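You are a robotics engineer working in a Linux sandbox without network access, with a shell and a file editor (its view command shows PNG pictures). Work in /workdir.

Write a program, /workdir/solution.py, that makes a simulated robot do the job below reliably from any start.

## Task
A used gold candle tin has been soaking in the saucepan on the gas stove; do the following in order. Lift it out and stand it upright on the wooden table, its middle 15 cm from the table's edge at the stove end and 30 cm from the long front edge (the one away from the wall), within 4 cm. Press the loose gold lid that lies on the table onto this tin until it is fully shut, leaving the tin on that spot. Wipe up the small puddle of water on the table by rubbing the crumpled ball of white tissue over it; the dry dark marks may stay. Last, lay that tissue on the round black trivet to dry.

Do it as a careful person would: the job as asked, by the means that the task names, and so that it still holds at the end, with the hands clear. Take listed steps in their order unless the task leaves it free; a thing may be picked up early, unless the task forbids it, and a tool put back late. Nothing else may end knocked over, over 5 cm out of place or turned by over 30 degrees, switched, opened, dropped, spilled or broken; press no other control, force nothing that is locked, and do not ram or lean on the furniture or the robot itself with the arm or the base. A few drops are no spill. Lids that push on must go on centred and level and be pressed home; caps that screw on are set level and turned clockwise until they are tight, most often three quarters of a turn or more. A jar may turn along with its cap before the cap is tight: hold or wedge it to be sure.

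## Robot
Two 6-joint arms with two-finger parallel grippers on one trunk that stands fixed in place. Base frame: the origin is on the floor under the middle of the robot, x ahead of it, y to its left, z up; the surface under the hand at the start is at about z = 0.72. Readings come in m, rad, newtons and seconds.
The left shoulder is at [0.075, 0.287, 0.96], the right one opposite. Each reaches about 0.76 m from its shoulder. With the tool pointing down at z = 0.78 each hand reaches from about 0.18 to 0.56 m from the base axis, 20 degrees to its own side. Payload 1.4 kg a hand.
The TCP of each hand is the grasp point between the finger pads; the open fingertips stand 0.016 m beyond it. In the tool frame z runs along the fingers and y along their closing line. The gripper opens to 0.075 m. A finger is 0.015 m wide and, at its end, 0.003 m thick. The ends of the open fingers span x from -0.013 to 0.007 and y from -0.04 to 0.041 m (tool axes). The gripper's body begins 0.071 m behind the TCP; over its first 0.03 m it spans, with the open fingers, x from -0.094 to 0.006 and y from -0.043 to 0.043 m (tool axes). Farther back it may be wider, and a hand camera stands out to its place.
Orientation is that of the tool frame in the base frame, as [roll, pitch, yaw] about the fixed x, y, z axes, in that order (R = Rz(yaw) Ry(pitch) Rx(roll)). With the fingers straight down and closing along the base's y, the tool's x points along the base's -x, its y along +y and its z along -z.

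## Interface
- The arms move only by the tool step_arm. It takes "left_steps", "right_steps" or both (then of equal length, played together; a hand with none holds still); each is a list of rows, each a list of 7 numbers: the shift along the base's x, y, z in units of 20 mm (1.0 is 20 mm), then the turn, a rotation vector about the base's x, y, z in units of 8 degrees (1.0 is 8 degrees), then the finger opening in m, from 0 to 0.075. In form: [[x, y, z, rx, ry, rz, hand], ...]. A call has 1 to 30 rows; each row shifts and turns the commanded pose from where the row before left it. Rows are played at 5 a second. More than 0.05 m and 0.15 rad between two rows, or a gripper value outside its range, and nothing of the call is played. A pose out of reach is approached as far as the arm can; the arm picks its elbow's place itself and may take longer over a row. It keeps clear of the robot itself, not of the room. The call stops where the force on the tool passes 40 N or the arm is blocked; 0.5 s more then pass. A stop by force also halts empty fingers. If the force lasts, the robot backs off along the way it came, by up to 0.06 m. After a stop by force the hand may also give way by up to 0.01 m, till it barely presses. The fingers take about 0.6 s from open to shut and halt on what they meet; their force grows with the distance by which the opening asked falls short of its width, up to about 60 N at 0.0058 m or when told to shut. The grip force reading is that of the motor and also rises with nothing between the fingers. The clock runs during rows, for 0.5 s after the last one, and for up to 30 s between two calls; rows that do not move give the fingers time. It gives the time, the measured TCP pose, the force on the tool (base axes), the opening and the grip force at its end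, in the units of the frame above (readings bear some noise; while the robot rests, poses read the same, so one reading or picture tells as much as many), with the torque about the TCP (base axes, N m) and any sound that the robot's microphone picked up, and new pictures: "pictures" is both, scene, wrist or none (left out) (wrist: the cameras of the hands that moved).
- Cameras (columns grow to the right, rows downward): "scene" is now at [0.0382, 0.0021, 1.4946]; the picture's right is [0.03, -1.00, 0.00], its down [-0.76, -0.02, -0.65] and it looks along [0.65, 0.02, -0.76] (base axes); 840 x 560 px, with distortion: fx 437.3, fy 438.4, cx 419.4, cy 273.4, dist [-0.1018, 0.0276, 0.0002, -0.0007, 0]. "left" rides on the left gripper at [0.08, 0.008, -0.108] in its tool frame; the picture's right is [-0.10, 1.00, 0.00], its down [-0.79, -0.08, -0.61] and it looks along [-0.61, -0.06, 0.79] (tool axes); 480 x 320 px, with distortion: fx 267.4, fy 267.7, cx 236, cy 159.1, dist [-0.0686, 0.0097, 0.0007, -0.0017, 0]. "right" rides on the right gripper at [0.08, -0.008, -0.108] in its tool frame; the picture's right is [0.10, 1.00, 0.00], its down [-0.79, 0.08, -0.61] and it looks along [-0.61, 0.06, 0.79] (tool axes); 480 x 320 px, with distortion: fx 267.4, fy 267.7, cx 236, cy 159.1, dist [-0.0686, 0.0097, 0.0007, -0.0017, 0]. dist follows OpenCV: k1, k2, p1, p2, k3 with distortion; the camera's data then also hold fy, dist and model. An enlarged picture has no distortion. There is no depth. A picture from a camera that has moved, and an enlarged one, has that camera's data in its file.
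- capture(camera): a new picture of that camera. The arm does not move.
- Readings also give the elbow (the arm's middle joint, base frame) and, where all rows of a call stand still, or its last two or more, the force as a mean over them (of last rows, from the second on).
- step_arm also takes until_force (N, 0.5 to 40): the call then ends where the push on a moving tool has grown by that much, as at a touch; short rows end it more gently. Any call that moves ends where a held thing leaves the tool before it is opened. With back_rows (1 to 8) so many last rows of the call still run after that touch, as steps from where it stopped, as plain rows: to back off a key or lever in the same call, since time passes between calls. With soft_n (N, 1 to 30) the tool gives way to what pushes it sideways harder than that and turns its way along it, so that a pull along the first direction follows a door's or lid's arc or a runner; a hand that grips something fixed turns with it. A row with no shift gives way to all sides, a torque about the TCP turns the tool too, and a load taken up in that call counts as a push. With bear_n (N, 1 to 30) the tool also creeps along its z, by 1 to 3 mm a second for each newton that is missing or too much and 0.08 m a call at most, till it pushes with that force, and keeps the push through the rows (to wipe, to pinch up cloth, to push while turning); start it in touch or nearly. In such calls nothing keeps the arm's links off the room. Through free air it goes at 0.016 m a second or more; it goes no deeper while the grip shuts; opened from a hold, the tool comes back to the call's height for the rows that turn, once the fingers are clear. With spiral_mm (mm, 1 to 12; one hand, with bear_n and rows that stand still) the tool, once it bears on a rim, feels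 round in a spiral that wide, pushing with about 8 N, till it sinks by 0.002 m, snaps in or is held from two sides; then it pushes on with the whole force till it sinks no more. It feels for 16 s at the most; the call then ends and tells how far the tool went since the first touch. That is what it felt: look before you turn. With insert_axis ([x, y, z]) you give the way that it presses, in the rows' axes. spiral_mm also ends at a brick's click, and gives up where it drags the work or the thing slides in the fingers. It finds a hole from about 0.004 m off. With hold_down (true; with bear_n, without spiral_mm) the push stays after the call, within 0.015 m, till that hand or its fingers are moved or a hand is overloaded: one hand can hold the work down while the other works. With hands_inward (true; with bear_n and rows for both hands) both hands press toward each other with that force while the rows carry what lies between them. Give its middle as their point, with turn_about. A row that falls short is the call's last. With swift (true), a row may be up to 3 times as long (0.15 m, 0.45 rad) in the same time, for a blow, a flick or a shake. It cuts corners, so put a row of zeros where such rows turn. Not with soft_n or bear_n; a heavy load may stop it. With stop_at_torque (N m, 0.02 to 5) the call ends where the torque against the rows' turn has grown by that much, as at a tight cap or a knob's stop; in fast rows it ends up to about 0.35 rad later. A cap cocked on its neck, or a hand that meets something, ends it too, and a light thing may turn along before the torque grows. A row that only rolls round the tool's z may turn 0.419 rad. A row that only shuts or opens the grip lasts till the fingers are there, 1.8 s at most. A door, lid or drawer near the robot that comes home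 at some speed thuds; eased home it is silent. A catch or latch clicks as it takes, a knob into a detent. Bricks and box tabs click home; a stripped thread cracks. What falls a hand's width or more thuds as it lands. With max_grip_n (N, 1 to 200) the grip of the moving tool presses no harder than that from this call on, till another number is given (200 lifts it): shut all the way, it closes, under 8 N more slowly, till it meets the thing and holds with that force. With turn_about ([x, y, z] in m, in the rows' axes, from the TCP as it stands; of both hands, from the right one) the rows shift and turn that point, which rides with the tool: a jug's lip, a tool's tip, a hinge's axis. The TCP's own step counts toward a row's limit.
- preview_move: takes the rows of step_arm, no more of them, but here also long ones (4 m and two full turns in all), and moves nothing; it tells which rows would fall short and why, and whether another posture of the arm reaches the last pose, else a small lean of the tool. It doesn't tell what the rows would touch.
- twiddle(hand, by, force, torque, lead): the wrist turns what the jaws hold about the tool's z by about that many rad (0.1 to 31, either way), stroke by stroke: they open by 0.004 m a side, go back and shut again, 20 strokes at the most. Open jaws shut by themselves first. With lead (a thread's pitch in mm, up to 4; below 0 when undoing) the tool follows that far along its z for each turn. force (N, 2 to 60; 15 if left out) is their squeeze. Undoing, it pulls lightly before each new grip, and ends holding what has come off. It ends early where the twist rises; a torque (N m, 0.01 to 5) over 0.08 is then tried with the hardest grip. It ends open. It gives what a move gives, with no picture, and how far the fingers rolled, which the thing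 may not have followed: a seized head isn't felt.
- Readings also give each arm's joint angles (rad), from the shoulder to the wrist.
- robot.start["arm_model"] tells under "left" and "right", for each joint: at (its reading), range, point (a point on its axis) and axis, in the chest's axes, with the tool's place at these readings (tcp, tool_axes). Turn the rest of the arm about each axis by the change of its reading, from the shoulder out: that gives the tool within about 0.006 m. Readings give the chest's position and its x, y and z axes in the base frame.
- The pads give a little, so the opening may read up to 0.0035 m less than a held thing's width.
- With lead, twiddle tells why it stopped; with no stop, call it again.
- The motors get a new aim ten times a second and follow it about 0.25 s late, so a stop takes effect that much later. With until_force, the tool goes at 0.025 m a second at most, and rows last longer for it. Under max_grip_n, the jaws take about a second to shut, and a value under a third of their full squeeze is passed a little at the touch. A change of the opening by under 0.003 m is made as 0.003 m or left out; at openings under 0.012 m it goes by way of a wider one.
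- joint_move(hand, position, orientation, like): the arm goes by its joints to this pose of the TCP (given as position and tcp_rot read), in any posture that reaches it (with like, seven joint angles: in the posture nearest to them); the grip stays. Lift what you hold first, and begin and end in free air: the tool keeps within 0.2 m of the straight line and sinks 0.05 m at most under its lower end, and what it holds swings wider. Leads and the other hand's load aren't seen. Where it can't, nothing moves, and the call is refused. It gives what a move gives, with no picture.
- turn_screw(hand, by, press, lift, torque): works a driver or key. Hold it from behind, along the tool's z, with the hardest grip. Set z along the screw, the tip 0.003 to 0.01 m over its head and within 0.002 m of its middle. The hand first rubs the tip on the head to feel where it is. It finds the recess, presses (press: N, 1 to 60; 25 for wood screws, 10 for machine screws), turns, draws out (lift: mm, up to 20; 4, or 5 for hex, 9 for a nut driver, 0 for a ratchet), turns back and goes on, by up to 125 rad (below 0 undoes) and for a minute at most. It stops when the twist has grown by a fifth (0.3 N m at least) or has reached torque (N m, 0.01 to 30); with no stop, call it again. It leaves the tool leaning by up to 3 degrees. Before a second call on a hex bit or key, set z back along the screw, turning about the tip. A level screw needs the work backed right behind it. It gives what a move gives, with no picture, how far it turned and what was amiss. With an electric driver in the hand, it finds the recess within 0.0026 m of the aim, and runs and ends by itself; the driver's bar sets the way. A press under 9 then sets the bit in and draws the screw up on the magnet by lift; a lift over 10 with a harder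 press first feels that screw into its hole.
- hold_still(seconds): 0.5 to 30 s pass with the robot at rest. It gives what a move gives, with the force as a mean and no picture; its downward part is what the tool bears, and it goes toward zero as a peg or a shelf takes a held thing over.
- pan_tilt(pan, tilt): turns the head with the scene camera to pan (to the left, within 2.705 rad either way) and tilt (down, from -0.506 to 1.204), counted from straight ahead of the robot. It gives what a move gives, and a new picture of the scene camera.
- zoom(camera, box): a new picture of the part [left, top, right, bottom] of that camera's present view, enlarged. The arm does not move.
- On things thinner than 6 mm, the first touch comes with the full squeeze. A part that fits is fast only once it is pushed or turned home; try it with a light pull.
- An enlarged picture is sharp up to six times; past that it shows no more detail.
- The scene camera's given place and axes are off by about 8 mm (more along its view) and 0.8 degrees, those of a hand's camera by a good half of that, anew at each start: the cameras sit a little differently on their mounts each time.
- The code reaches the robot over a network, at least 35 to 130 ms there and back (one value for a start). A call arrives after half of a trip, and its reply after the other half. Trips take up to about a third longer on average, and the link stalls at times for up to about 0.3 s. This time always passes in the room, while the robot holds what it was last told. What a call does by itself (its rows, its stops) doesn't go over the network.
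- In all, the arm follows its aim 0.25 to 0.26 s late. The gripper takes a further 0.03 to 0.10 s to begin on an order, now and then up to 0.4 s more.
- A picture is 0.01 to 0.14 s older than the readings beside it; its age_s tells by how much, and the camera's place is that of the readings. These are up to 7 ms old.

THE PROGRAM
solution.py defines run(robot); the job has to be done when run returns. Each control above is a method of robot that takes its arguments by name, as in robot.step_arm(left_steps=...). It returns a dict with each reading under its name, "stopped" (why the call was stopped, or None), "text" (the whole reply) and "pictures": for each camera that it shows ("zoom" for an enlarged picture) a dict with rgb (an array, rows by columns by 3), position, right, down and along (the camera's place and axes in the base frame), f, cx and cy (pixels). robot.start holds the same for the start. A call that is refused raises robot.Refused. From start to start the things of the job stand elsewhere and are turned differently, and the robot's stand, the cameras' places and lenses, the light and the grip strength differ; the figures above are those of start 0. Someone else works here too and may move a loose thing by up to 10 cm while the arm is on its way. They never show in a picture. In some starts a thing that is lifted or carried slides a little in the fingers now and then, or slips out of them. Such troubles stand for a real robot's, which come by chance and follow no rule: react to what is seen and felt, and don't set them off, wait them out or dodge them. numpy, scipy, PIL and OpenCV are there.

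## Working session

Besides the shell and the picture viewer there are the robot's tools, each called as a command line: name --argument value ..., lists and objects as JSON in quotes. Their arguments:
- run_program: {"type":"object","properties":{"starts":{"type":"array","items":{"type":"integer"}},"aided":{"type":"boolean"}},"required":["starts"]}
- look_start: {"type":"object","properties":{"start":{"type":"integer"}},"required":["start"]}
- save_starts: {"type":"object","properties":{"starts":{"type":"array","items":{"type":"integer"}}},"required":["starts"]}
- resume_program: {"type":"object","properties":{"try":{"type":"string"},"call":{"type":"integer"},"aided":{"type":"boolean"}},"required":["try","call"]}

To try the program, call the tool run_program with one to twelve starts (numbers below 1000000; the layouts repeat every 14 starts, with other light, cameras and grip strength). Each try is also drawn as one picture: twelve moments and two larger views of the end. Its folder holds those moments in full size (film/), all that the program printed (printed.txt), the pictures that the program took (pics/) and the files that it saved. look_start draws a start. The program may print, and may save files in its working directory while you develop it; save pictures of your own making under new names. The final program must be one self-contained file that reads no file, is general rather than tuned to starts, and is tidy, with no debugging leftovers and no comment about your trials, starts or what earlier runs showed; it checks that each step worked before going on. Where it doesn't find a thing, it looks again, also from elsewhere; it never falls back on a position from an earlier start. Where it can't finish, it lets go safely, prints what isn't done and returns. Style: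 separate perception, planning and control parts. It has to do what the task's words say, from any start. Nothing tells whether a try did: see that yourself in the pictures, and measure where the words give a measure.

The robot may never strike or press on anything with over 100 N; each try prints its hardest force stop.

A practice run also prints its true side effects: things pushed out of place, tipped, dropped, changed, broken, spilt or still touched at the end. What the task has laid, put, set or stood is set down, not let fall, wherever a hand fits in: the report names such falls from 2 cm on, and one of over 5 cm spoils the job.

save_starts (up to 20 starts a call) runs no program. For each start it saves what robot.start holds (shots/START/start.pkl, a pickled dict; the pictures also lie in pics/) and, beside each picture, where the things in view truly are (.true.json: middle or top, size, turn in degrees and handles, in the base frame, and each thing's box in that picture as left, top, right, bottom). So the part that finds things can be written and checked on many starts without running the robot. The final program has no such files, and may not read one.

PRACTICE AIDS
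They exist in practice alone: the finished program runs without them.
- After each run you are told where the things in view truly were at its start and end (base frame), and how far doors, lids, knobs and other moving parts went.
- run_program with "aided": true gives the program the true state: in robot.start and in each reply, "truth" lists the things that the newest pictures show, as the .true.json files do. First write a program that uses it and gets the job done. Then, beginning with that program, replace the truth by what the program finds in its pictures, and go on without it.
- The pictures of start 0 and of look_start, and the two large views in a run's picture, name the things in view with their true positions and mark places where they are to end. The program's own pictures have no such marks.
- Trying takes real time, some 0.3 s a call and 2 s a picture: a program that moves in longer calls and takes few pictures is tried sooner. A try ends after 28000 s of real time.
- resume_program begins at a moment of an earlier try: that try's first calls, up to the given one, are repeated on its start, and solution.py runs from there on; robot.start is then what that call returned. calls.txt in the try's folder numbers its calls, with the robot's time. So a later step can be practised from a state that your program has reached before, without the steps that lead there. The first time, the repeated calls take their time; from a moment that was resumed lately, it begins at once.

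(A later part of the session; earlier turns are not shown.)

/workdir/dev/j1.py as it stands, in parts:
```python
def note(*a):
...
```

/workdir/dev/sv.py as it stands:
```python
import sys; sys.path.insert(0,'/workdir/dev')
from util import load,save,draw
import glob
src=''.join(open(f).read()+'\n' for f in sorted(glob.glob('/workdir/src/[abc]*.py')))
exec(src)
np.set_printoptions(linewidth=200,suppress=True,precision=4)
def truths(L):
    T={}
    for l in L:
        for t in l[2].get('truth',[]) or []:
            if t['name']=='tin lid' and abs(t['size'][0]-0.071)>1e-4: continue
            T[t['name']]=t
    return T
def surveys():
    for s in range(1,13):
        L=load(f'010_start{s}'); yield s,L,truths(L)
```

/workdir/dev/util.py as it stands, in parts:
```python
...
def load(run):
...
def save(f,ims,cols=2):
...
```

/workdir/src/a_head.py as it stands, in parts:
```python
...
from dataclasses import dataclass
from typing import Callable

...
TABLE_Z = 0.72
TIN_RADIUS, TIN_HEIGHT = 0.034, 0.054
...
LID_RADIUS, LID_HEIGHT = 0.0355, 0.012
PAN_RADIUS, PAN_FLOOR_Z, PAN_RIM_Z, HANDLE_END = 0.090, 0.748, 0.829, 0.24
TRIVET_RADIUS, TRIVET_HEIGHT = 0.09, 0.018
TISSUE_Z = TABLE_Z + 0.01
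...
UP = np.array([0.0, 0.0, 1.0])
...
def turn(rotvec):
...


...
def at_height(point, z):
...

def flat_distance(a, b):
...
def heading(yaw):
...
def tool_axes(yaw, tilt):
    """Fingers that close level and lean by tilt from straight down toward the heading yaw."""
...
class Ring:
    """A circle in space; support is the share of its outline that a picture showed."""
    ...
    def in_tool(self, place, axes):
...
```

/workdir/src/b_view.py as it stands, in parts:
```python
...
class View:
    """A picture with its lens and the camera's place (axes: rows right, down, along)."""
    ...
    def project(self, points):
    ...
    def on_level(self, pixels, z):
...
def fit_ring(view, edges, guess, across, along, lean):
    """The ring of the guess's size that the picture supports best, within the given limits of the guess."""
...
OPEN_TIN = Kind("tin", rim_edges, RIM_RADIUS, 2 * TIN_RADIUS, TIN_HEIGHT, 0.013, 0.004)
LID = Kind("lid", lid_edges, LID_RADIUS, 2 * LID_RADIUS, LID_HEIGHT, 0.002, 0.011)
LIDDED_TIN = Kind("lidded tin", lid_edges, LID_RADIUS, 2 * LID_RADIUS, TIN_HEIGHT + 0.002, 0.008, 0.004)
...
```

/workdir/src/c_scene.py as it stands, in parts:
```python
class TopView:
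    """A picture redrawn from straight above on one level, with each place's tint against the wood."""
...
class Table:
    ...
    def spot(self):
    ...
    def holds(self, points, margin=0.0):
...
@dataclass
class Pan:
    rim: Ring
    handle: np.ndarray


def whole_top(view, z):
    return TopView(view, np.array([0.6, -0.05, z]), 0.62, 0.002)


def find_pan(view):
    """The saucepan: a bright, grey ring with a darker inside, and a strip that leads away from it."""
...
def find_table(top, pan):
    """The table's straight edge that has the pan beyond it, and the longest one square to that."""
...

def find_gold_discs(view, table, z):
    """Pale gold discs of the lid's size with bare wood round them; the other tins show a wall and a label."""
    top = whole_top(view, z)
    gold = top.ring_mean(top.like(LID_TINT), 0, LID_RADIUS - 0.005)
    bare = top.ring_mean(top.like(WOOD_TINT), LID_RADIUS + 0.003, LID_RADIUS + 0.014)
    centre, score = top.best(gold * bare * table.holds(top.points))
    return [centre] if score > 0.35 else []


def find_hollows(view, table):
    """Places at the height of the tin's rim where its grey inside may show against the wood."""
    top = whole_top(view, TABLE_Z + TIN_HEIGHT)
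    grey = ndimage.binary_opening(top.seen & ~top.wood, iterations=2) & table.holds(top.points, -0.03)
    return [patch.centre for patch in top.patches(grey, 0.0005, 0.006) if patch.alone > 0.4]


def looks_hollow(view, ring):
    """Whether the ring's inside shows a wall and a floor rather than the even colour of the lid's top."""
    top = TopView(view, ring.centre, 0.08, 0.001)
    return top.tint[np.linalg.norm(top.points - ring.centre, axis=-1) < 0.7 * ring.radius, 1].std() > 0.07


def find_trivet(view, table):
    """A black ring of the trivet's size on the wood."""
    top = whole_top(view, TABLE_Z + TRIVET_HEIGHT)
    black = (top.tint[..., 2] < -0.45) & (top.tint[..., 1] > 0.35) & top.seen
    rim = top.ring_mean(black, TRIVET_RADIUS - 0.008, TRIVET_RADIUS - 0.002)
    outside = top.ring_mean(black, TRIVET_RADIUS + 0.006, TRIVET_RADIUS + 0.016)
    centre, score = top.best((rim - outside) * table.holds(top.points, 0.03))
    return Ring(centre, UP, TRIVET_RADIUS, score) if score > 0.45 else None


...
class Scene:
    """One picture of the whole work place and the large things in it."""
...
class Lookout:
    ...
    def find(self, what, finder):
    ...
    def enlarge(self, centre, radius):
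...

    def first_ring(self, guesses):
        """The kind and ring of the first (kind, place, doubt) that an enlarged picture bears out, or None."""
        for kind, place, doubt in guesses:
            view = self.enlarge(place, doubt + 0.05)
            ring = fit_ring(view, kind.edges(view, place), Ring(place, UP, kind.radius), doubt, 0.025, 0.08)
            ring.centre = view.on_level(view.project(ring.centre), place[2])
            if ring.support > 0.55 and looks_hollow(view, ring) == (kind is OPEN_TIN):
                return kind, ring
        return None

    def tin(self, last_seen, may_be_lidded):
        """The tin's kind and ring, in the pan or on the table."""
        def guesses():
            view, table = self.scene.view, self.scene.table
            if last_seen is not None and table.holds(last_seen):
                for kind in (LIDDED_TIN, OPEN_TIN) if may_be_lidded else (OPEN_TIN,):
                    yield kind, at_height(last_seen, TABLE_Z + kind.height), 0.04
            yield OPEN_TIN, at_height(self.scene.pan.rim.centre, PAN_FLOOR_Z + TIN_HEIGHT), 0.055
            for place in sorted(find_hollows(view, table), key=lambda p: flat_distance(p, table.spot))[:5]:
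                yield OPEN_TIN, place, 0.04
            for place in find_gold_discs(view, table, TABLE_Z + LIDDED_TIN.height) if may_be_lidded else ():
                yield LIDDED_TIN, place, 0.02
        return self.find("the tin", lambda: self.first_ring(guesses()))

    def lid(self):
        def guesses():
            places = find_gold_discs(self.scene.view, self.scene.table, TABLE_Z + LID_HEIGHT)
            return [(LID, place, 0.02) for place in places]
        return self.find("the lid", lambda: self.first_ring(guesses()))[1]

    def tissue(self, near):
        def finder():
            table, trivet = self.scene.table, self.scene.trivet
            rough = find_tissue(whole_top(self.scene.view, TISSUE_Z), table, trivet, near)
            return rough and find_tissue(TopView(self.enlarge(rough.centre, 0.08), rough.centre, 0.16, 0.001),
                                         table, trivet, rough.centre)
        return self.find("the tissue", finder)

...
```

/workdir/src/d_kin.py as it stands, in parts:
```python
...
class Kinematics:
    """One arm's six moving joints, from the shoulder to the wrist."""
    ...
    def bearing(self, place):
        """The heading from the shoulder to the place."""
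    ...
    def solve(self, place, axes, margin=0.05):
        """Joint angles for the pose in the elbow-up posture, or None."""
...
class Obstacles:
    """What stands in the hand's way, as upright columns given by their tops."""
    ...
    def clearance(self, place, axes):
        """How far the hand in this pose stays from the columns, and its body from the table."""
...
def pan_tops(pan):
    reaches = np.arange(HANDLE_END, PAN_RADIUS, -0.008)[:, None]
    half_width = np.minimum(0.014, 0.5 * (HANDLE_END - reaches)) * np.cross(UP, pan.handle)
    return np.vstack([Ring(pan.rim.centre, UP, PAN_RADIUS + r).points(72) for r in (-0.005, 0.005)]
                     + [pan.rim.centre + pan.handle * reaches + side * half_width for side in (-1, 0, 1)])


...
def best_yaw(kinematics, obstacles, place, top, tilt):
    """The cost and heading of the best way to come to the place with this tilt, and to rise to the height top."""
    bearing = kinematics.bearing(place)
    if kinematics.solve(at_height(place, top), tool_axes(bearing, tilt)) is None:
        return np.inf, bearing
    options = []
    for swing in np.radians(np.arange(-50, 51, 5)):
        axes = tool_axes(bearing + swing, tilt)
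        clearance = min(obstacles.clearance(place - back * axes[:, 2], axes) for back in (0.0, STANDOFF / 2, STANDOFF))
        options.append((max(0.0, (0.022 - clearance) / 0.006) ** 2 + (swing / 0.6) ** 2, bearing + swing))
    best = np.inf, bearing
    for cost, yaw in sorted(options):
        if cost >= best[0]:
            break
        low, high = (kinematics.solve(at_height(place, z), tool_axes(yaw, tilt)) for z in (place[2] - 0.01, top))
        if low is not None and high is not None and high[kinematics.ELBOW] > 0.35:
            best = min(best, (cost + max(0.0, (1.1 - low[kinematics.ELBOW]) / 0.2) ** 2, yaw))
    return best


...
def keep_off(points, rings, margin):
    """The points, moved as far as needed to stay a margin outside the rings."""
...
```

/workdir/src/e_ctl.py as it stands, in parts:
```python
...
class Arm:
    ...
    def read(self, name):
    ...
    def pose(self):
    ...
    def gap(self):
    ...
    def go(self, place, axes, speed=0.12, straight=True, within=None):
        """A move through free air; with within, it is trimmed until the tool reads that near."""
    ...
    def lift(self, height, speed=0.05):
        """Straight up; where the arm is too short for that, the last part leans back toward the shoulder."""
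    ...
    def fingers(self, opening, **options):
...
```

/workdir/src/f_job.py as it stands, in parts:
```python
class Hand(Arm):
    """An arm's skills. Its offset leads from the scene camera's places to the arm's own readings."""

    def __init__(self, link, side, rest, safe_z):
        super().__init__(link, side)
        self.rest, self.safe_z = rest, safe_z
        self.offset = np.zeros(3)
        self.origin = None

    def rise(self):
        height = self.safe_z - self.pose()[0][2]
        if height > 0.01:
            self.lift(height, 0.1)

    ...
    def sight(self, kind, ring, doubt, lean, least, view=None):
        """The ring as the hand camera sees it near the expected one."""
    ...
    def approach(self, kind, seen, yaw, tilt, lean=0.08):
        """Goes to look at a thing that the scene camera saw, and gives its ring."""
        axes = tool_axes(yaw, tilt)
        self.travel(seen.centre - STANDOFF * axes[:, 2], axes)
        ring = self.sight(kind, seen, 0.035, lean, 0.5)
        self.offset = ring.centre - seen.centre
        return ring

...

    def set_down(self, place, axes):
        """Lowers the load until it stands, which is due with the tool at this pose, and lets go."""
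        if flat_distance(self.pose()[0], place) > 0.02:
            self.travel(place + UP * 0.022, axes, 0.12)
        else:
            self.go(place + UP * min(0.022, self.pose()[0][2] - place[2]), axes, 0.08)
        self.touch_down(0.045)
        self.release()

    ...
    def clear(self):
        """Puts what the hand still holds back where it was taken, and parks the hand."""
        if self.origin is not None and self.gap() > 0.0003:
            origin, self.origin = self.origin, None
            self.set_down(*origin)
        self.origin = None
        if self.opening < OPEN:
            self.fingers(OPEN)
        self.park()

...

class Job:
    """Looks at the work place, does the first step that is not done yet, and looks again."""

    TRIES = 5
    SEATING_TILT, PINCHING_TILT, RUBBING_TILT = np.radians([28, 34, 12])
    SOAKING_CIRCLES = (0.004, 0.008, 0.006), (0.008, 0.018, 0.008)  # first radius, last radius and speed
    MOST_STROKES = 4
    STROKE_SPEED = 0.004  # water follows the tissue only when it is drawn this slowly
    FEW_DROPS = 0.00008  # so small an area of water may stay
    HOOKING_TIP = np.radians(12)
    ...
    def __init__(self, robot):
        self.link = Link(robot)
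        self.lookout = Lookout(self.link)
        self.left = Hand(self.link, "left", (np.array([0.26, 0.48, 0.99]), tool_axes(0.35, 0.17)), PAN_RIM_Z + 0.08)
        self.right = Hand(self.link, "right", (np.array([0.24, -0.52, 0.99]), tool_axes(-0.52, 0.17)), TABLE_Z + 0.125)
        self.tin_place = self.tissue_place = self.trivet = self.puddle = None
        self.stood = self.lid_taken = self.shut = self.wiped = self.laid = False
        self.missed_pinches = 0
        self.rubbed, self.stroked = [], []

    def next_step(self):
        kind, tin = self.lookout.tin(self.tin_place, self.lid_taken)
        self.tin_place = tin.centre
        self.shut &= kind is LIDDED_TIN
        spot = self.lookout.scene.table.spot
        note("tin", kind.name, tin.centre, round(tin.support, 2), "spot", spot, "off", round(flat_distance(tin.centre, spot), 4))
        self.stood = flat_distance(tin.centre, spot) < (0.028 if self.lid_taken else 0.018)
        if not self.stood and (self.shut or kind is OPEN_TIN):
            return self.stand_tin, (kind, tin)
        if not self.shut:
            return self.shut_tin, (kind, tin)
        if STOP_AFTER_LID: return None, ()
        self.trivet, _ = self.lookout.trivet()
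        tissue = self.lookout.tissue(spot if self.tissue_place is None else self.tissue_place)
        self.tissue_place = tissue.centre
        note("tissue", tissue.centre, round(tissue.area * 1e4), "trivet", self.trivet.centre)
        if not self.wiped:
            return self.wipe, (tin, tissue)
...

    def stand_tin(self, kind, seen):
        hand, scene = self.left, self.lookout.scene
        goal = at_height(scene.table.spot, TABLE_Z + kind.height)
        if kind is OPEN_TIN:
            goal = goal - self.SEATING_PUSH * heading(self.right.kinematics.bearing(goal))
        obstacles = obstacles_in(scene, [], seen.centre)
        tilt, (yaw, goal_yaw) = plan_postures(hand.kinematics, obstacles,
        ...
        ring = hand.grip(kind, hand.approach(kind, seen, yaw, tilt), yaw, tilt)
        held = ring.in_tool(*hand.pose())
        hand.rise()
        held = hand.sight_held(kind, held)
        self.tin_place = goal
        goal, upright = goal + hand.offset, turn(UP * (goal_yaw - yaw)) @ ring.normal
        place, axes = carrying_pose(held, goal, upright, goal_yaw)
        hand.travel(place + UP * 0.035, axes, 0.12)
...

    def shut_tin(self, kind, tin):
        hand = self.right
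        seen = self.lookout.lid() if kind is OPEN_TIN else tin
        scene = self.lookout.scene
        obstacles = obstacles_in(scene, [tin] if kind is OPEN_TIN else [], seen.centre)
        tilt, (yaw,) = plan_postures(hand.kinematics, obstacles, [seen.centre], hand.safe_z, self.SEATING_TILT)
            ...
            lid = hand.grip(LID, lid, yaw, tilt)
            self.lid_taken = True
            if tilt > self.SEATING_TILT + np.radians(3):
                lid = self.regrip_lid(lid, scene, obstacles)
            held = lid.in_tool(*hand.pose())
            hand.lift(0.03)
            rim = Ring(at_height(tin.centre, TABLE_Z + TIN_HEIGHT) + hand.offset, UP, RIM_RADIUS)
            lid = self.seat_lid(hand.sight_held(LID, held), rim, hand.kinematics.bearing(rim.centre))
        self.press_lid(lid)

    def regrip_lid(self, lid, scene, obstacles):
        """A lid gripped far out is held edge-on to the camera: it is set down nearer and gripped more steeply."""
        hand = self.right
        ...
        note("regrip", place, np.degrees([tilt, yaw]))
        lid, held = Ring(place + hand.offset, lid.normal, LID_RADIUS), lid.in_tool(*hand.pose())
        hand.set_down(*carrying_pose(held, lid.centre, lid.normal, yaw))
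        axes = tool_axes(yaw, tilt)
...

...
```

```bash
cd /workdir/dev; python3 - <<'E'
from util import *
for run,ns in (('041_start54',range(16,23)),('041_start56',range(17,25))):
    L=load(run)
    for n in ns:
        r=L[n][2]; s='left'
        t=[(x['centre'],x.get('tilt')) for x in r.get('truth',[]) or [] if x['name']=='used tin']
        print(n,L[n][0],len(L[n][1].get('left_steps',[])),r.get('time'),r.get(s+'_position'),r.get(s+'_ft_force'),r.get(s+'_finger_gap'),r.get(s+'_grip_force'),r.get('heard'),t)
print(L[20][2]['text'])
E
cd ..; for s in 55 61 64; do echo == $s; grep -E "hover|down|Setback|tin tin|tin lid" runs/041_start$s/notes.txt | cut -c1-135 | sed 's/  */ /g'; done; grep -c down runs/041*/notes.txt | tr '\n' ' '; grep -B3 Setback runs/041_start55/notes.txt;  ls runs/041_start56/film
```

```text
16 step_arm 11 25.8 [0.4232, 0.2687, 0.7882] [0.4, 0.4, 1.8] 0.075 0.2 None [([0.424, 0.269, 0.775], 0)]
17 step_arm 4 27.6 [0.4238, 0.2693, 0.7878] [-1.0, -0.3, 1.5] 0.0658 25.5 None [([0.425, 0.269, 0.775], 0)]
18 step_arm 9 30.5 [0.4253, 0.2679, 0.9109] [-0.4, 0.7, -0.1] 0.0409 0.1 None [([0.428, 0.275, 0.775], 0)]
19 step_arm 9 32.9 [0.4199, 0.2698, 0.8063] [-2.8, 0.7, 1.8] 0.0 0.0 None [([0.428, 0.275, 0.775], 0)]
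20 step_arm 3 34.0 [0.4182, 0.2695, 0.7967] [-0.4, -0.2, 3.0] 0.0 0.0 None [([0.428, 0.275, 0.775], 0)]
21 step_arm 2 35.0 [0.42, 0.2697, 0.7942] [-0.2, 0.0, -0.1] 0.0 0.1 None [([0.428, 0.275, 0.775], 0)]
22 step_arm 2 35.9 [0.4175, 0.2691, 0.7871] [-4.3, 1.3, 2.0] 0.0 0.0 None [([0.428, 0.275, 0.775], 0)]
17 step_arm 4 28.1 [0.3859, 0.2316, 0.7889] [-1.1, 0.8, 1.1] 0.0664 22.4 None [([0.389, 0.232, 0.775], 0)]
18 step_arm 9 30.5 [0.3848, 0.2315, 0.9094] [-0.1, 0.0, -2.7] 0.0661 20.6 None [([0.386, 0.233, 0.895], 0)]
19 zoom 0 None None None None None None [([0.386, 0.233, 0.895], 0)]
20 step_arm 16 34.5 [0.4651, 0.012, 0.9289] [5.9, -3.8, 1.4] 0.0307 0.0 None [([0.535, 0.088, 0.747], 0)]
21 step_arm 12 37.4 [0.386, 0.2314, 0.9091] [4.4, -2.0, 0.9] 0.0 15.9 None [([0.535, 0.088, 0.747], 0)]
22 step_arm 7 39.4 [0.3848, 0.2308, 0.8097] [0.1, 0.3, 2.1] 0.0 16.6 None [([0.535, 0.088, 0.747], 0)]
23 step_arm 3 40.6 [0.3843, 0.2315, 0.8009] [0.4, 1.2, 2.4] 0.0 16.6 None [([0.535, 0.088, 0.747], 0)]
24 step_arm 2 41.5 [0.3834, 0.2308, 0.7964] [-0.3, 0.3, 2.3] 0.0 16.9 None [([0.535, 0.088, 0.747], 0)]
time: 34.5
left_position: [0.4651, 0.012, 0.9289]
left_tcp_rot: [-3.077, 0.491, 2.548]
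left_ft_force: [5.9, -3.8, 1.4]
left_moment: [0.01, 0.04, -0.03]
left_finger_gap: 0.0307
left_grip_force: 0.0
left_joint angles: [0.597, 0.609, 0.0, 1.262, 0.78, 1.508, 0.003]
left_elbow: [0.202, 0.2041, 1.1758]
right_position: [0.2372, -0.5192, 0.9893]
right_tcp_rot: [-3.138, 0.175, 2.614]
right_ft_force: [-0.5, 0.0, -0.1]
right_moment: [0.0, 0.02, 0.01]
right_finger_gap: 0.075
right_grip_force: 0.0
right_joint angles: [-0.873, 0.044, 0.0, 1.728, 1.204, 1.515, -0.34]
right_elbow: [0.08, -0.3241, 1.224]
left joints allow a turn about the tool's z of: [2.094, -2.094]
chest position: [-0.0, -0.0001, 0.9601]
chest axes: [[1.0, 0.0, 0.0], [0.0, 1.0, 0.0], [0.0, 0.0, 1.0]]
head pan, tilt: [-0.101, 1.0]
stopped in row 11 (left hand): the held thing left the tool; the commanded pose is now the measured one
== 55
4 t=9 tin tin [0.3857 0.2285 0.802 ] 0.95 spot [ 0.4502 -0.0912 0.72 ] off 0.3262
37 t=62 tin tin [ 0.4624 -0.081 0.774 ] 0.92 spot [ 0.4502 -0.0912 0.72 ] off 0.0158
85 t=126 Setback the tin is not where the right hand expects it
104 t=150 tin tin [ 0.4748 -0.1404 0.774 ] 0.93 spot [ 0.4502 -0.0912 0.72 ] off 0.055
136 t=196 tin tin [ 0.4522 -0.1021 0.774 ] 0.94 spot [ 0.4502 -0.0912 0.72 ] off 0.0111
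162 t=227 hover est [-7.6 -0.4 2.3] true [-11.6 -0.7 0. ] tilt 12 0 tin [0.454, -0.103] lean 12.0 sup 0.53
164 t=230 hover est [ 4.5 -0.3 1.3] true [-1.3 -0.4 0. ] tilt 12 0 tin [0.457, -0.103] lean 11.9 sup 0.53
166 t=233 down est [ 9.4 -0.8 -7.5] true [ 0.9 -0.5 -6. ] tilt 1 0 tin [0.461, -0.102] lean 0.3 sup 0.6
188 t=268 tin lidded tin [ 0.4596 -0.1008 0.776 ] 0.97 spot [ 0.4502 -0.0912 0.72 ] off 0.0134
== 61
4 t=8 tin tin [0.39 0.2322 0.802 ] 0.94 spot [ 0.4481 -0.0958 0.72 ] off 0.333
35 t=60 tin tin [ 0.467 -0.1077 0.774 ] 0.93 spot [ 0.4481 -0.0958 0.72 ] off 0.0223
64 t=104 tin tin [ 0.4503 -0.1064 0.774 ] 0.92 spot [ 0.4481 -0.0958 0.72 ] off 0.0108
117 t=175 hover est [-9.2 0.6 2.2] true [-13. -1.2 4. ] tilt 13 0 tin [0.45, -0.105] lean 12.2 sup 0.47
119 t=177 hover est [3.2 0. 2. ] true [-1.3 -0.4 3. ] tilt 13 0 tin [0.451, -0.106] lean 12.0 sup 0.47
121 t=180 down est [ 7.6 0.5 -8. ] true [ 0. 0. -7.] tilt 1 0 tin [0.455, -0.104] lean 0.3 sup 0.61
142 t=214 tin lidded tin [ 0.4553 -0.1053 0.776 ] 0.97 spot [ 0.4481 -0.0958 0.72 ] off 0.0119
== 64
4 t=9 tin tin [0.4047 0.2322 0.802 ] 0.94 spot [ 0.4515 -0.1047 0.72 ] off 0.3402
35 t=61 tin tin [ 0.4421 -0.1249 0.774 ] 0.94 spot [ 0.4515 -0.1047 0.72 ] off 0.0222
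65 t=108 tin tin [ 0.4464 -0.1102 0.774 ] 0.95 spot [ 0.4515 -0.1047 0.72 ] off 0.0075
114 t=173 hover est [-9.1 0.4 1.5] true [-12.5 0.1 2. ] tilt 12 0 tin [0.432, -0.101] lean 11.8 sup 0.59
116 t=175 hover est [ 4.1 -0.4 1.5] true [-0.9 0.5 2. ] tilt 12 0 tin [0.434, -0.101] lean 12.0 sup 0.59
118 t=178 down est [ 7.5 -1. -8.6] true [ 0.9 -0.5 -8. ] tilt 1 0 tin [0.438, -0.1] lean 0.3 sup 0.64
139 t=211 tin lidded tin [ 0.4525 -0.1089 0.776 ] 0.96 spot [ 0.4515 -0.1047 0.72 ] off 0.0043
runs/041_start53/notes.txt:1 runs/041_start54/notes.txt:0 runs/041_start55/notes.txt:1 runs/041_start56/notes.txt:0 runs/041_start57/notes.txt:1 runs/041_start58/notes.txt:1 runs/041_start59/notes.txt:1 runs/041_start60/notes.txt:1 runs/041_start61/notes.txt:1 runs/041_start62/notes.txt:1 runs/041_start63/notes.txt:1 runs/041_start64/notes.txt:1 75 t=113   sight lid [ 0.3417 -0.1047  0.7303] [-0.1 -1.7] sup 0.88 moved [ 0.3 -0.3 -0.1] tool [ 4.2  0.2 24.2]
80 t=120   sight lid [ 0.3394 -0.1053  0.7604] [ 0.6 -1.2] sup 0.67 moved [-1.3  0.5  0.6] tool [3.1 0.7 8.2]
85 t=126   sight tin [ 0.4583 -0.0776  0.8182] [0.7 0.8] sup 0.36 moved [-9.3 -5.5 44.9] tool [16.5 -0.4  9.9]
85 t=126 Setback the tin is not where the right hand expects it
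00_0s.png
01_13s.png
02_26s.png
03_46s.png
04_63s.png
05_68s.png
06_77s.png
07_83s.png
08_91s.png
09_100s.png
10_105s.png
11_112s.png
```

```bash
cd /workdir/dev; python3 - <<'E'
from util import *
ims=[]
for run,ns in (('041_start54',(21,22)),('041_start56',(23,24,25,26))):
    L=load(run)
    for n in ns:
        for c,p in (L[n][2].get('pictures') or {}).items():
            im=cv2.resize(p['rgb'],(780,520),interpolation=cv2.INTER_AREA); cv2.putText(im,f'{run[-2:]}:{n}',(4,16),0,0.55,(0,255,0),1); ims.append(im)
save('a.png',ims[:4],2)
E
```

```text
Traceback (most recent call last):
  File "<stdin>", line 8, in <module>
  File "/workdir/dev/util.py", line 21, in save
    h=max(i.shape[0] for i in ims); w=max(i.shape[1] for i in ims); rows=(len(ims)+cols-1)//cols
ValueError: max() iterable argument is empty
```

View /workdir/dev/a.png

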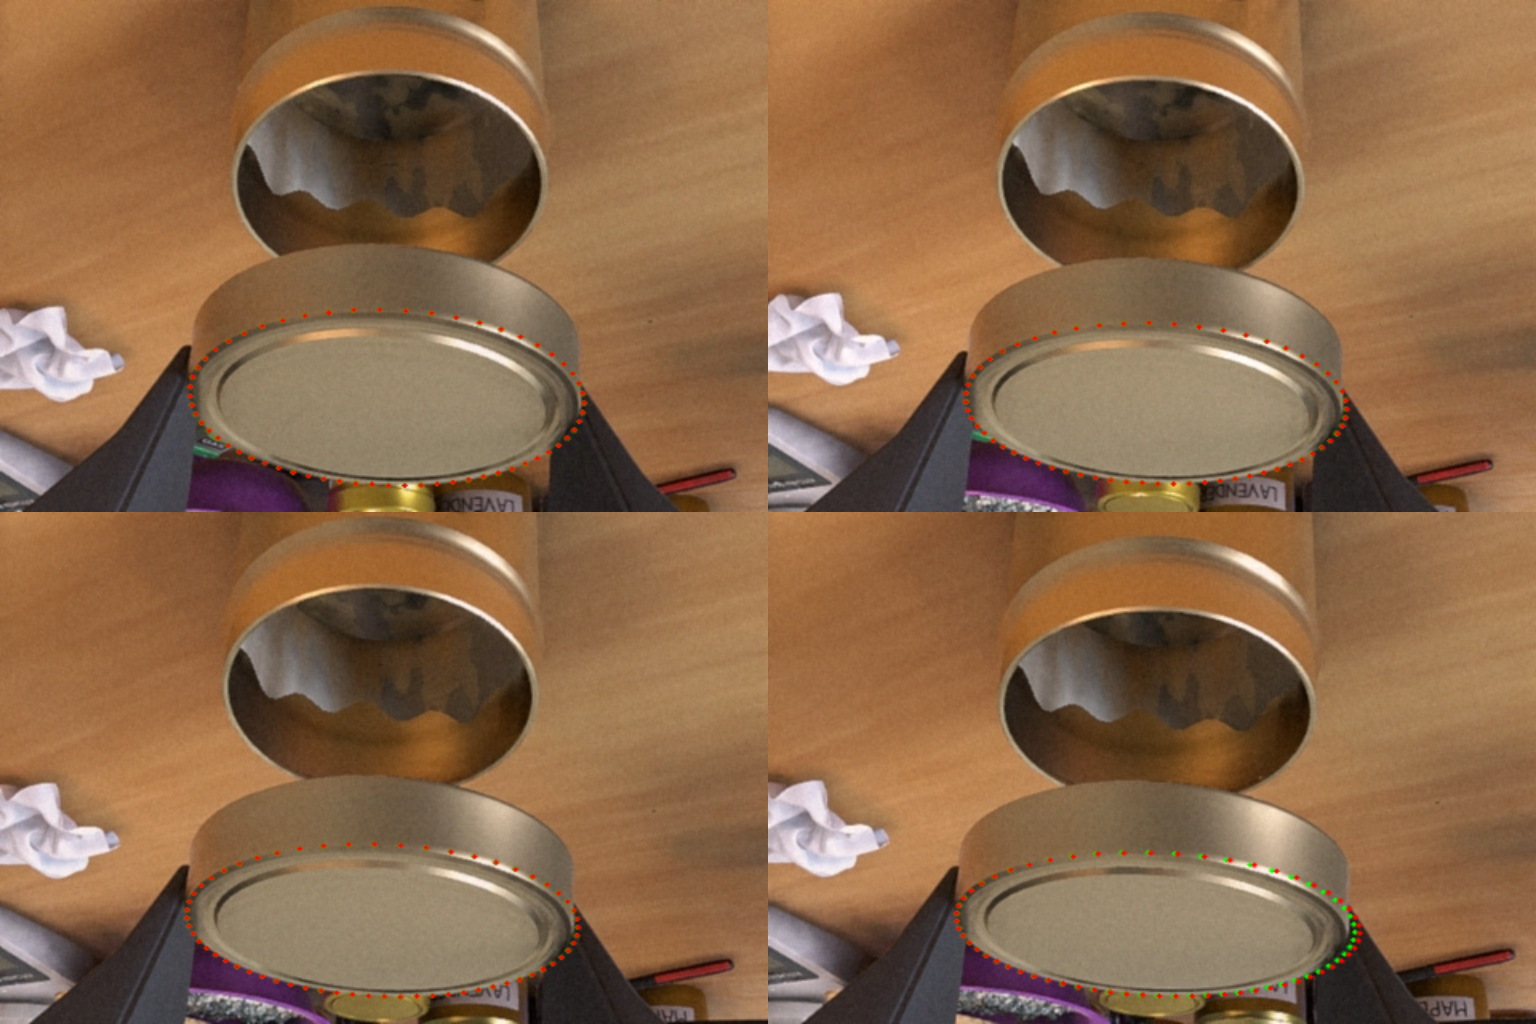

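```bash
cd /workdir/dev; python3 - <<'E'
from util import *
ims=[]
L=load('041_start56')
ns=[n for n in range(21,len(L)) if L[n][0]=='pan_tilt'][:2]; print(ns)
p=L[ns[0]][2]['pictures']['scene']; ims.append(cv2.resize(p['rgb'],(780,520))); ims.append(cv2.resize(p['rgb'][170:344,280:540],(780,520),interpolation=cv2.INTER_CUBIC))
save('a.png',ims,2)
print([t for t in L[ns[0]][2]['truth'] if t['name'] in('used tin','saucepan')])
E
```

```text
[41, 49]
[{'name': 'used tin', 'centre': [0.535, 0.088, 0.747], 'size': [0.068, 0.068, 0.054], 'yaw': -88.0, 'tilt': 0, 'foot_top_z': [0.72, 0.774]}, {'name': 'saucepan', 'centre': [0.431, 0.176, 0.785], 'size': [0.336, 0.189, 0.087], 'yaw': -57.0, 'tilt': 0, 'foot_top_z': [0.742, 0.829], 'handles': [[0.485, 0.094, 0.815]]}]
```

View /workdir/dev/a.png

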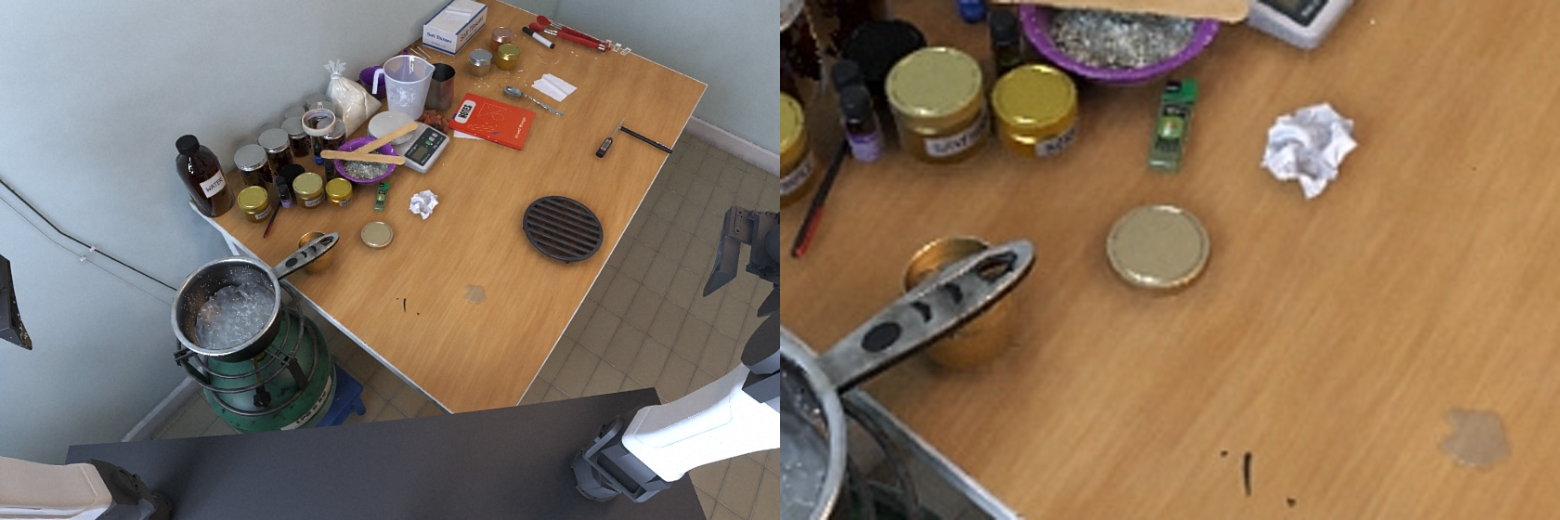

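```bash
cd /workdir/dev; cat > pl.py <<'E'
import sys,glob,time; sys.path.insert(0,'/workdir/dev')
from util import load,save,draw
exec(''.join(open(f).read()+'\n' for f in sorted(glob.glob('/workdir/src/[abcd]*.py'))))
np.set_printoptions(linewidth=200,suppress=True,precision=4)
def setup(run,k=0):
    L=load(run); st=L[0][2]
    K={s:Kinematics(st['arm_model'][s],np.array(st['chest position'])) for s in('left','right')}
    n=[n for n in range(len(L)) if L[n][0]=='pan_tilt'][k]
    v=View(L[n][2]['pictures']['scene']); top=whole_top(v,TABLE_Z); pan=find_pan(v); table=find_table(top,pan)
    return L,K,Scene(v,top,table,pan,find_trivet(v,table))
E
cat > t15.py <<'E'
from pl import *
L,K,sc=setup(sys.argv[1]); print(sc.pan.rim.centre,np.degrees(np.arctan2(sc.pan.handle[1],sc.pan.handle[0])))
ob=Obstacles([pan_tops(sc.pan)])
xs=np.arange(0.62,0.37,-0.02)+float(sys.argv[2]); ys=np.arange(0.16,-0.09,-0.02)+float(sys.argv[3])
print('     '+''.join(f'{y:9.2f}' for y in ys))
for x in xs:
    row=''
    for y in ys:
        p=np.array([x,y,TABLE_Z+TIN_HEIGHT-0.01])
        if not sc.table.holds(p,0.02) or flat_distance(p,sc.pan.rim.centre)<0.13: row+='        .'; continue
        out=[]
        for s in('left','right'):
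            k=K[s]; opts=[]
            for tilt in range(0,53,6):
                for sw in range(-90,91,10):
                    A=tool_axes(k.bearing(p)+np.radians(sw),np.radians(tilt)); opts.append((min(ob.clearance(p,A),0.02),-abs(sw),tilt,sw))
            best=None
            ok={t:k.solve(p+0.03*UP,tool_axes(k.bearing(p),np.radians(t))) is not None for t in range(0,53,6)}
            for c,_,tilt,sw in sorted(opts,reverse=True):
                if c<0.006: break
                if ok[tilt]:
                    j=k.solve(p+0.03*UP,tool_axes(k.bearing(p)+np.radians(sw),np.radians(tilt)))
                    if j is not None and j[2]>0.5: best=(c,tilt,sw); break
            out.append(f'{best[0]*1e3:2.0f}' if best else '--')
        row+='    '+'/'.join(out)
    print(f'{x:.2f} '+row)
E
time python3 t15.py 041_start56 0 0
```

```text
[0.376 0.242 0.829] -58.499999999999986
          0.16     0.14     0.12     0.10     0.08     0.06     0.04     0.02     0.00    -0.02    -0.04    -0.06    -0.08
0.62     20/--    20/--    20/--    20/--    20/20    20/20    20/20    20/20    20/20    20/20    20/20    20/20    20/20
0.60     20/--    20/--    20/--    20/ 9    20/20    20/20    20/20    20/20    20/20    20/20    20/20    20/20    20/20
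0.58     20/--    20/--    20/ 8    20/--    19/ 6    15/12    15/19    19/20    20/20    20/20    20/20    20/20    20/20
0.56     20/--    20/--    20/--    10/--    10/--    14/ 7    16/13    17/16    20/20    20/20    20/20    20/20    20/20
0.54     20/--    20/--    14/--    17/--    20/--    13/--    12/--    17/--    15/20    20/20    20/20    20/20    20/20
0.52     20/--    20/--    20/--    20/--    13/--    --/ 6     7/--    --/20     9/20    18/20    20/20    20/20    20/20
0.50     10/--    10/--    11/--    11/--     6/--     7/12     7/20     9/20    12/20    16/20    20/20    20/20    20/20
0.48         .    --/--    --/--     7/--     8/ 6     8/17     8/20    16/20    20/20    20/20    20/20    20/20    20/20
0.46         .        .     7/--     7/ 6     6/ 6    --/--    14/12    20/20    20/20    20/20    20/20    20/20    20/20
0.44         .        .        .     8/--    --/--    13/12    20/20    20/20    20/20    20/20    20/20    20/20    20/20
0.42         .        .        .        .    12/11    20/20    20/20    20/20    20/20    20/20    20/20    20/20    20/20
0.40         .        .        .        .        .    20/20    20/20    20/20    20/20    20/20    20/20    20/20    20/20
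0.38         .        .        .        .        .        .    20/20    20/20    20/20    20/20    20/20    20/20    20/20
real	0m15.913s
user	0m15.945s
sys	0m0.176s
```

```bash
cd /workdir; python3 - <<'E'
p='src/c_scene.py'; s=open(p).read()
a=s.index('def find_hollows'); b=s.index('def find_trivet')
s=s[:a]+'''def looks_hollow(view, ring):
    """Whether the ring's inside shows a wall and a floor rather than the even colour of the lid's top."""
    top = TopView(view, ring.centre, 0.08, 0.001)
    blueness = np.sort(top.tint[np.linalg.norm(top.points - ring.centre, axis=-1) < 0.7 * ring.radius, 1])
    third = len(blueness) // 3
    return np.min(blueness[third:] - blueness[:-third]) > 0.025


'''+s[b:]
s=s.replace('''class Pan:
    rim: Ring
    handle: np.ndarray
''','''class Pan:
    rim: Ring
    handle: np.ndarray

    def handle_near(self, place):
        """The piece of the handle that is nearest to the place."""
        reach = np.clip((place - self.rim.centre) @ self.handle, PAN_RADIUS + 0.03, HANDLE_END)
        return Ring(self.rim.centre + reach * self.handle, UP, HANDLE_HALF_WIDTH)
''')
a=s.index('    def first_ring('); b=s.index('    def tissue(self, near)')
s=s[:a]+'''    def first_ring(self, guesses):
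        """The kind and ring of the first (kinds, place, doubt) that an enlarged picture bears out, or None."""
        for kinds, place, doubt in guesses:
            view = self.enlarge(place, doubt + 0.05)
            for kind in kinds:
                ring = fit_ring(view, kind.edges(view, place), Ring(place, UP, kind.radius), doubt, 0.025, 0.08)
                ring.centre = view.on_level(view.project(ring.centre), place[2])
                note("  guess", kind.name, place, doubt, ring.centre, round(ring.support, 2), looks_hollow(view, ring))
                if ring.support > 0.5 and looks_hollow(view, ring) == (kind is OPEN_TIN):
                    return kind, ring
        return None

    def search_round(self, places, kinds):
        """Guesses that cover the table as far round the places as a thing may have strayed."""
        shifts = sorted(product((-0.11, 0.0, 0.11), repeat=2), key=np.linalg.norm)
        tiles = [at_height(place[:2] + shift, TABLE_Z + kinds[0].height) for shift in shifts for place in places]
        return [(kinds, tile, 0.06) for tile in tiles if self.scene.table.holds(tile, -0.06)]

    def tin(self, last_known, may_be_lidded):
        """The tin's kind and ring, in the pan or on the table near where it was last known to be."""
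        def guesses():
            in_pan = [OPEN_TIN], at_height(self.scene.pan.rim.centre, PAN_FLOOR_Z + TIN_HEIGHT), 0.055
            on_table = self.search_round(last_known, [LIDDED_TIN, OPEN_TIN] if may_be_lidded else [OPEN_TIN])
            return on_table[:1] + [in_pan] + on_table[1:] + self.search_round([in_pan[1]], [OPEN_TIN])
        return self.find("the tin", lambda: self.first_ring(guesses()))

    def lid(self, last_known):
        def guesses():
            place = find_gold_disc(self.scene.view, self.scene.table)
            return ([] if place is None else [([LID], place, 0.025)]) + self.search_round(last_known, [LID])
        return self.find("the lid", lambda: self.first_ring(guesses()))[1]

'''+s[b:]
s=s.replace('''def find_gold_discs(view, table, z):
    """Pale gold discs of the lid's size with bare wood round them; the other tins show a wall and a label."""
    top = whole_top(view, z)
''','''def find_gold_disc(view, table):
    """A pale gold disc of the lid's size with bare wood round it; the other tins show a wall and a label."""
    top = whole_top(view, TABLE_Z + LID_HEIGHT)
''').replace("return [centre] if score > 0.35 else []","return centre if score > 0.35 else None")
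open(p,'w').write(s)

p='src/a_head.py'; s=open(p).read()
s=s.replace("PAN_RADIUS, PAN_FLOOR_Z, PAN_RIM_Z, HANDLE_END = 0.090, 0.748, 0.829, 0.24\n","PAN_RADIUS, PAN_FLOOR_Z, PAN_RIM_Z = 0.090, 0.748, 0.829\nHANDLE_END, HANDLE_HALF_WIDTH = 0.24, 0.014\n")
s=s.replace("from typing import","from itertools import product\nfrom typing import")
open(p,'w').write(s)

p='src/d_kin.py'; s=open(p).read()
s=s.replace("np.minimum(0.014, 0.5","np.minimum(HANDLE_HALF_WIDTH, 0.5").replace("np.arange(-50, 51, 5)","np.arange(-85, 86, 5)")
s=s.replace('''        options.append((max(0.0, (0.022 - clearance) / 0.006) ** 2 + (swing / 0.6) ** 2, bearing + swing))
''','''        cramp = max(0.0, (0.022 - clearance) / 0.006) ** 2 + max(0.0, (0.01 - clearance) / 0.002) ** 2
        options.append((cramp + (swing / 0.6) ** 2, bearing + swing))
''')
open(p,'w').write(s)

p='src/f_job.py'; s=open(p).read()
s=s.replace('''        self.origin = None

    def rise''','''        self.origin = None  # the pose at which the load would be put back
        self.losses = []  # where loads left the fingers

    def rise''')
s=s.replace('''        if self.origin is not None and self.gap() > 0.0003:
            origin, self.origin = self.origin, None
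            self.set_down(*origin)
        self.origin = None
''','''        if self.origin is not None:
            origin, self.origin = self.origin, None
            self.losses = [self.pose()[0]]
            if self.fingers(self.opening) > 0.0003:
                self.set_down(*origin)
''')
s=s.replace("self.losses = []  # where loads left the fingers","self.lost_at = None  # where the hand was when a carry was last broken off").replace("self.losses = [self.pose()[0]]","self.lost_at = self.pose()[0]")
s=s.replace("self.sight(kind, seen, 0.035, lean, 0.5)","self.sight(kind, seen, 0.035, lean, 0.45)")
s=s.replace('''    def set_down(self, place, axes):''','''    def draw_out(self, ring, pan):
        """Takes the gripped ring out from under the pan's handle, if that overhangs it."""
        centre = ring.centre - self.offset
        shift = keep_off(centre[None], [pan.handle_near(centre)], ring.radius + 0.015)[0] - centre
        if shift.any():
            self.lift(0.015)
            place, axes = self.pose()
            self.go(place + shift, axes, 0.04)

    def set_down(self, place, axes):''')
s=s.replace('''        held = ring.in_tool(*hand.pose())
        hand.rise()
''','''        held = ring.in_tool(*hand.pose())
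        hand.draw_out(ring, scene.pan)
        hand.rise()
''')
s=s.replace('''            self.lid_taken = True
            if tilt > self.SEATING_TILT + np.radians(3):
                lid = self.regrip_lid(lid, scene, obstacles)
            held = lid.in_tool(*hand.pose())
''','''            held = lid.in_tool(*hand.pose())
            self.lid_taken = True
            hand.draw_out(lid, scene.pan)
            if tilt > self.SEATING_TILT + np.radians(3):
                held = self.regrip_lid(held, lid.normal, scene, obstacles).in_tool(*hand.pose())
''')
s=s.replace("def regrip_lid(self, lid, scene, obstacles):","def regrip_lid(self, held, normal, scene, obstacles):")
s=s.replace('''        lid, held = Ring(place + hand.offset, lid.normal, LID_RADIUS), lid.in_tool(*hand.pose())
''','''        lid, self.lid_place = Ring(place + hand.offset, normal, LID_RADIUS), place
''')
s=s.replace('''        seen = self.lookout.lid() if kind is OPEN_TIN else tin
        scene = self.lookout.scene
''','''        seen = self.lookout.lid(known(self.lid_place, hand.lost_at, tin.centre)) if kind is OPEN_TIN else tin
        scene, self.lid_place = self.lookout.scene, seen.centre
''')
s=s.replace("self.tin_place = self.tissue_place = self.trivet","self.tin_place = self.lid_place = self.tissue_place = self.trivet")
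s=s.replace("self.lookout.tin(self.tin_place, self.lid_taken)","self.lookout.tin(known(self.tin_place, self.left.lost_at), self.lid_taken)")
s=s.replace("self.stood = flat_distance(tin.centre, spot) < (0.028 if self.lid_taken else 0.018)","self.stood = flat_distance(tin.centre, self.goal_for(kind)) < (0.027 if self.lid_taken else 0.02)")
s=s.replace("self.lookout.tissue(spot if self.tissue_place is None else self.tissue_place)","self.lookout.tissue(known(self.tissue_place, spot)[0])")
s=s.replace('''    def stand_tin(self, kind, seen):
        hand, scene = self.left, self.lookout.scene
        goal = at_height(scene.table.spot, TABLE_Z + kind.height)
        if kind is OPEN_TIN:
            goal = goal - self.SEATING_PUSH * heading(self.right.kinematics.bearing(goal))
''','''    def goal_for(self, kind):
        """Where the tin's top is to be; the open tin stands short by what the lid will push it on."""
        goal = at_height(self.lookout.scene.table.spot, TABLE_Z + kind.height)
        push = self.SEATING_PUSH if kind is OPEN_TIN else 0.0
        return goal - push * heading(self.right.kinematics.bearing(goal))

    def stand_tin(self, kind, seen):
        """Takes the tin from wherever it stands to its spot."""
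        hand, scene, goal = self.left, self.lookout.scene, self.goal_for(kind)
''')
s=s.replace('''        goal, upright = goal + hand.offset, turn(UP * (goal_yaw - yaw)) @ ring.normal
''','''        goal = goal + hand.offset - hand.LANDING_CREEP * heading(goal_yaw)
        upright = turn(UP * (goal_yaw - yaw)) @ ring.normal
''')
s=s.replace('''to the arm's own readings."""

''','''to the arm's own readings."""

    LANDING_CREEP = 0.005  # how far the soft arm stretches out as its load comes to rest

''')
s=s.replace('''class Job:
''','''def known(*places):
    return [place for place in places if place is not None]


class Job:
''')
open(p,'w').write(s)
E
cat dev/rs.py | head -40; cd dev; cat > t13.py <<'E'
from sv import *
import os,re
rows={}
for run in sorted(os.listdir('../runs')):
    if run[:3] not in ('024','039','041') or not os.path.exists(f'../runs/{run}/log.pkl'): continue
    L=load(run); items=[]
    for l in open(f'../runs/{run}/notes.txt'):
        if ' plan ' in l and l.count('[')==2: items.append((int(l.split()[0]),LID,np.array(l.split('[')[2].split(']')[0].split(),float)))
        elif re.search(r't=\d+ tin (tin|lidded)',l): items.append((int(l.split()[0]),LIDDED_TIN if 'lidded' in l else OPEN_TIN,np.array(l.split('[')[1].split(']')[0].split(),float)))
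    if run=='039_start45': items.append((256,LID,np.array([0.368,-0.168,0.732])))
    for n,kind,place in items:
        top=TopView(View(L[n][2]['pictures']['zoom']),place,0.08,0.001); b=np.sort(top.tint[np.linalg.norm(top.points-place,axis=-1)<0.7*kind.radius,1]); k=len(b)//3; h=len(b)//2
        rows.setdefault(kind.name+str(place[2]),[]).append((np.min(b[k:]-b[:-k]),np.min(b[h:]-b[:-h])))
for k,v in rows.items(): print(k,len(v),np.min(v,0),np.max(v,0))
E
python3 t13.py
```

```text
exec(open('/workdir/dev/j1.py').read())
import os,types
def _load(run):
    L=[]
    with open(f'/workdir/runs/{run}/log.pkl','rb') as h:
        while True:
            try: L.append(_pk.load(h))
            except EOFError: return L
def resume(robot,chain,offset):
    global _b,_job
    L=[]
    for run,call in chain:
        l=_load(run); L=(L+l[1:] if L else l)[:call+1]
    _b=_Log(robot); _b.start=L[0][2]
    for l in L: _b._t(l[2])
    job=_job=Job(_b); job.link.readings=[l[2] for l in L if 'left_position' in l[2]][-1]
    for h in (job.left,job.right):
        p,R=h.aim
        for name,kw,o in L:
            for r in kw.get(h.side+'_steps',[]):
                p=p+np.array(r[:3])*.02; R=turn(np.array(r[3:6])*np.radians(8))@R; h.opening=r[6]
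        h.aim=p,R
    job.right.offset=np.array(offset)
    pic=[l for l in L if l[0]=='pan_tilt'][0][2]['pictures']['scene']; pic['rgb']=cv2.imdecode(pic['rgb'],1)
    lo=job.lookout; lo.link=types.SimpleNamespace(call=lambda *a,**k:{'pictures':{'scene':pic}}); job.puddle=lo.puddle(); lo.link=job.link; job.trivet=lo.scene.trivet
    return job
tin0.802 33 [0.1044 0.2042] [0.1604 0.355 ]
tin0.774 40 [0.0736 0.1609] [0.1309 0.2616]
lid0.732 31 [0.0021 0.0037] [0.0093 0.0142]
lidded tin0.776 27 [0.0027 0.0044] [0.0067 0.0103]
```

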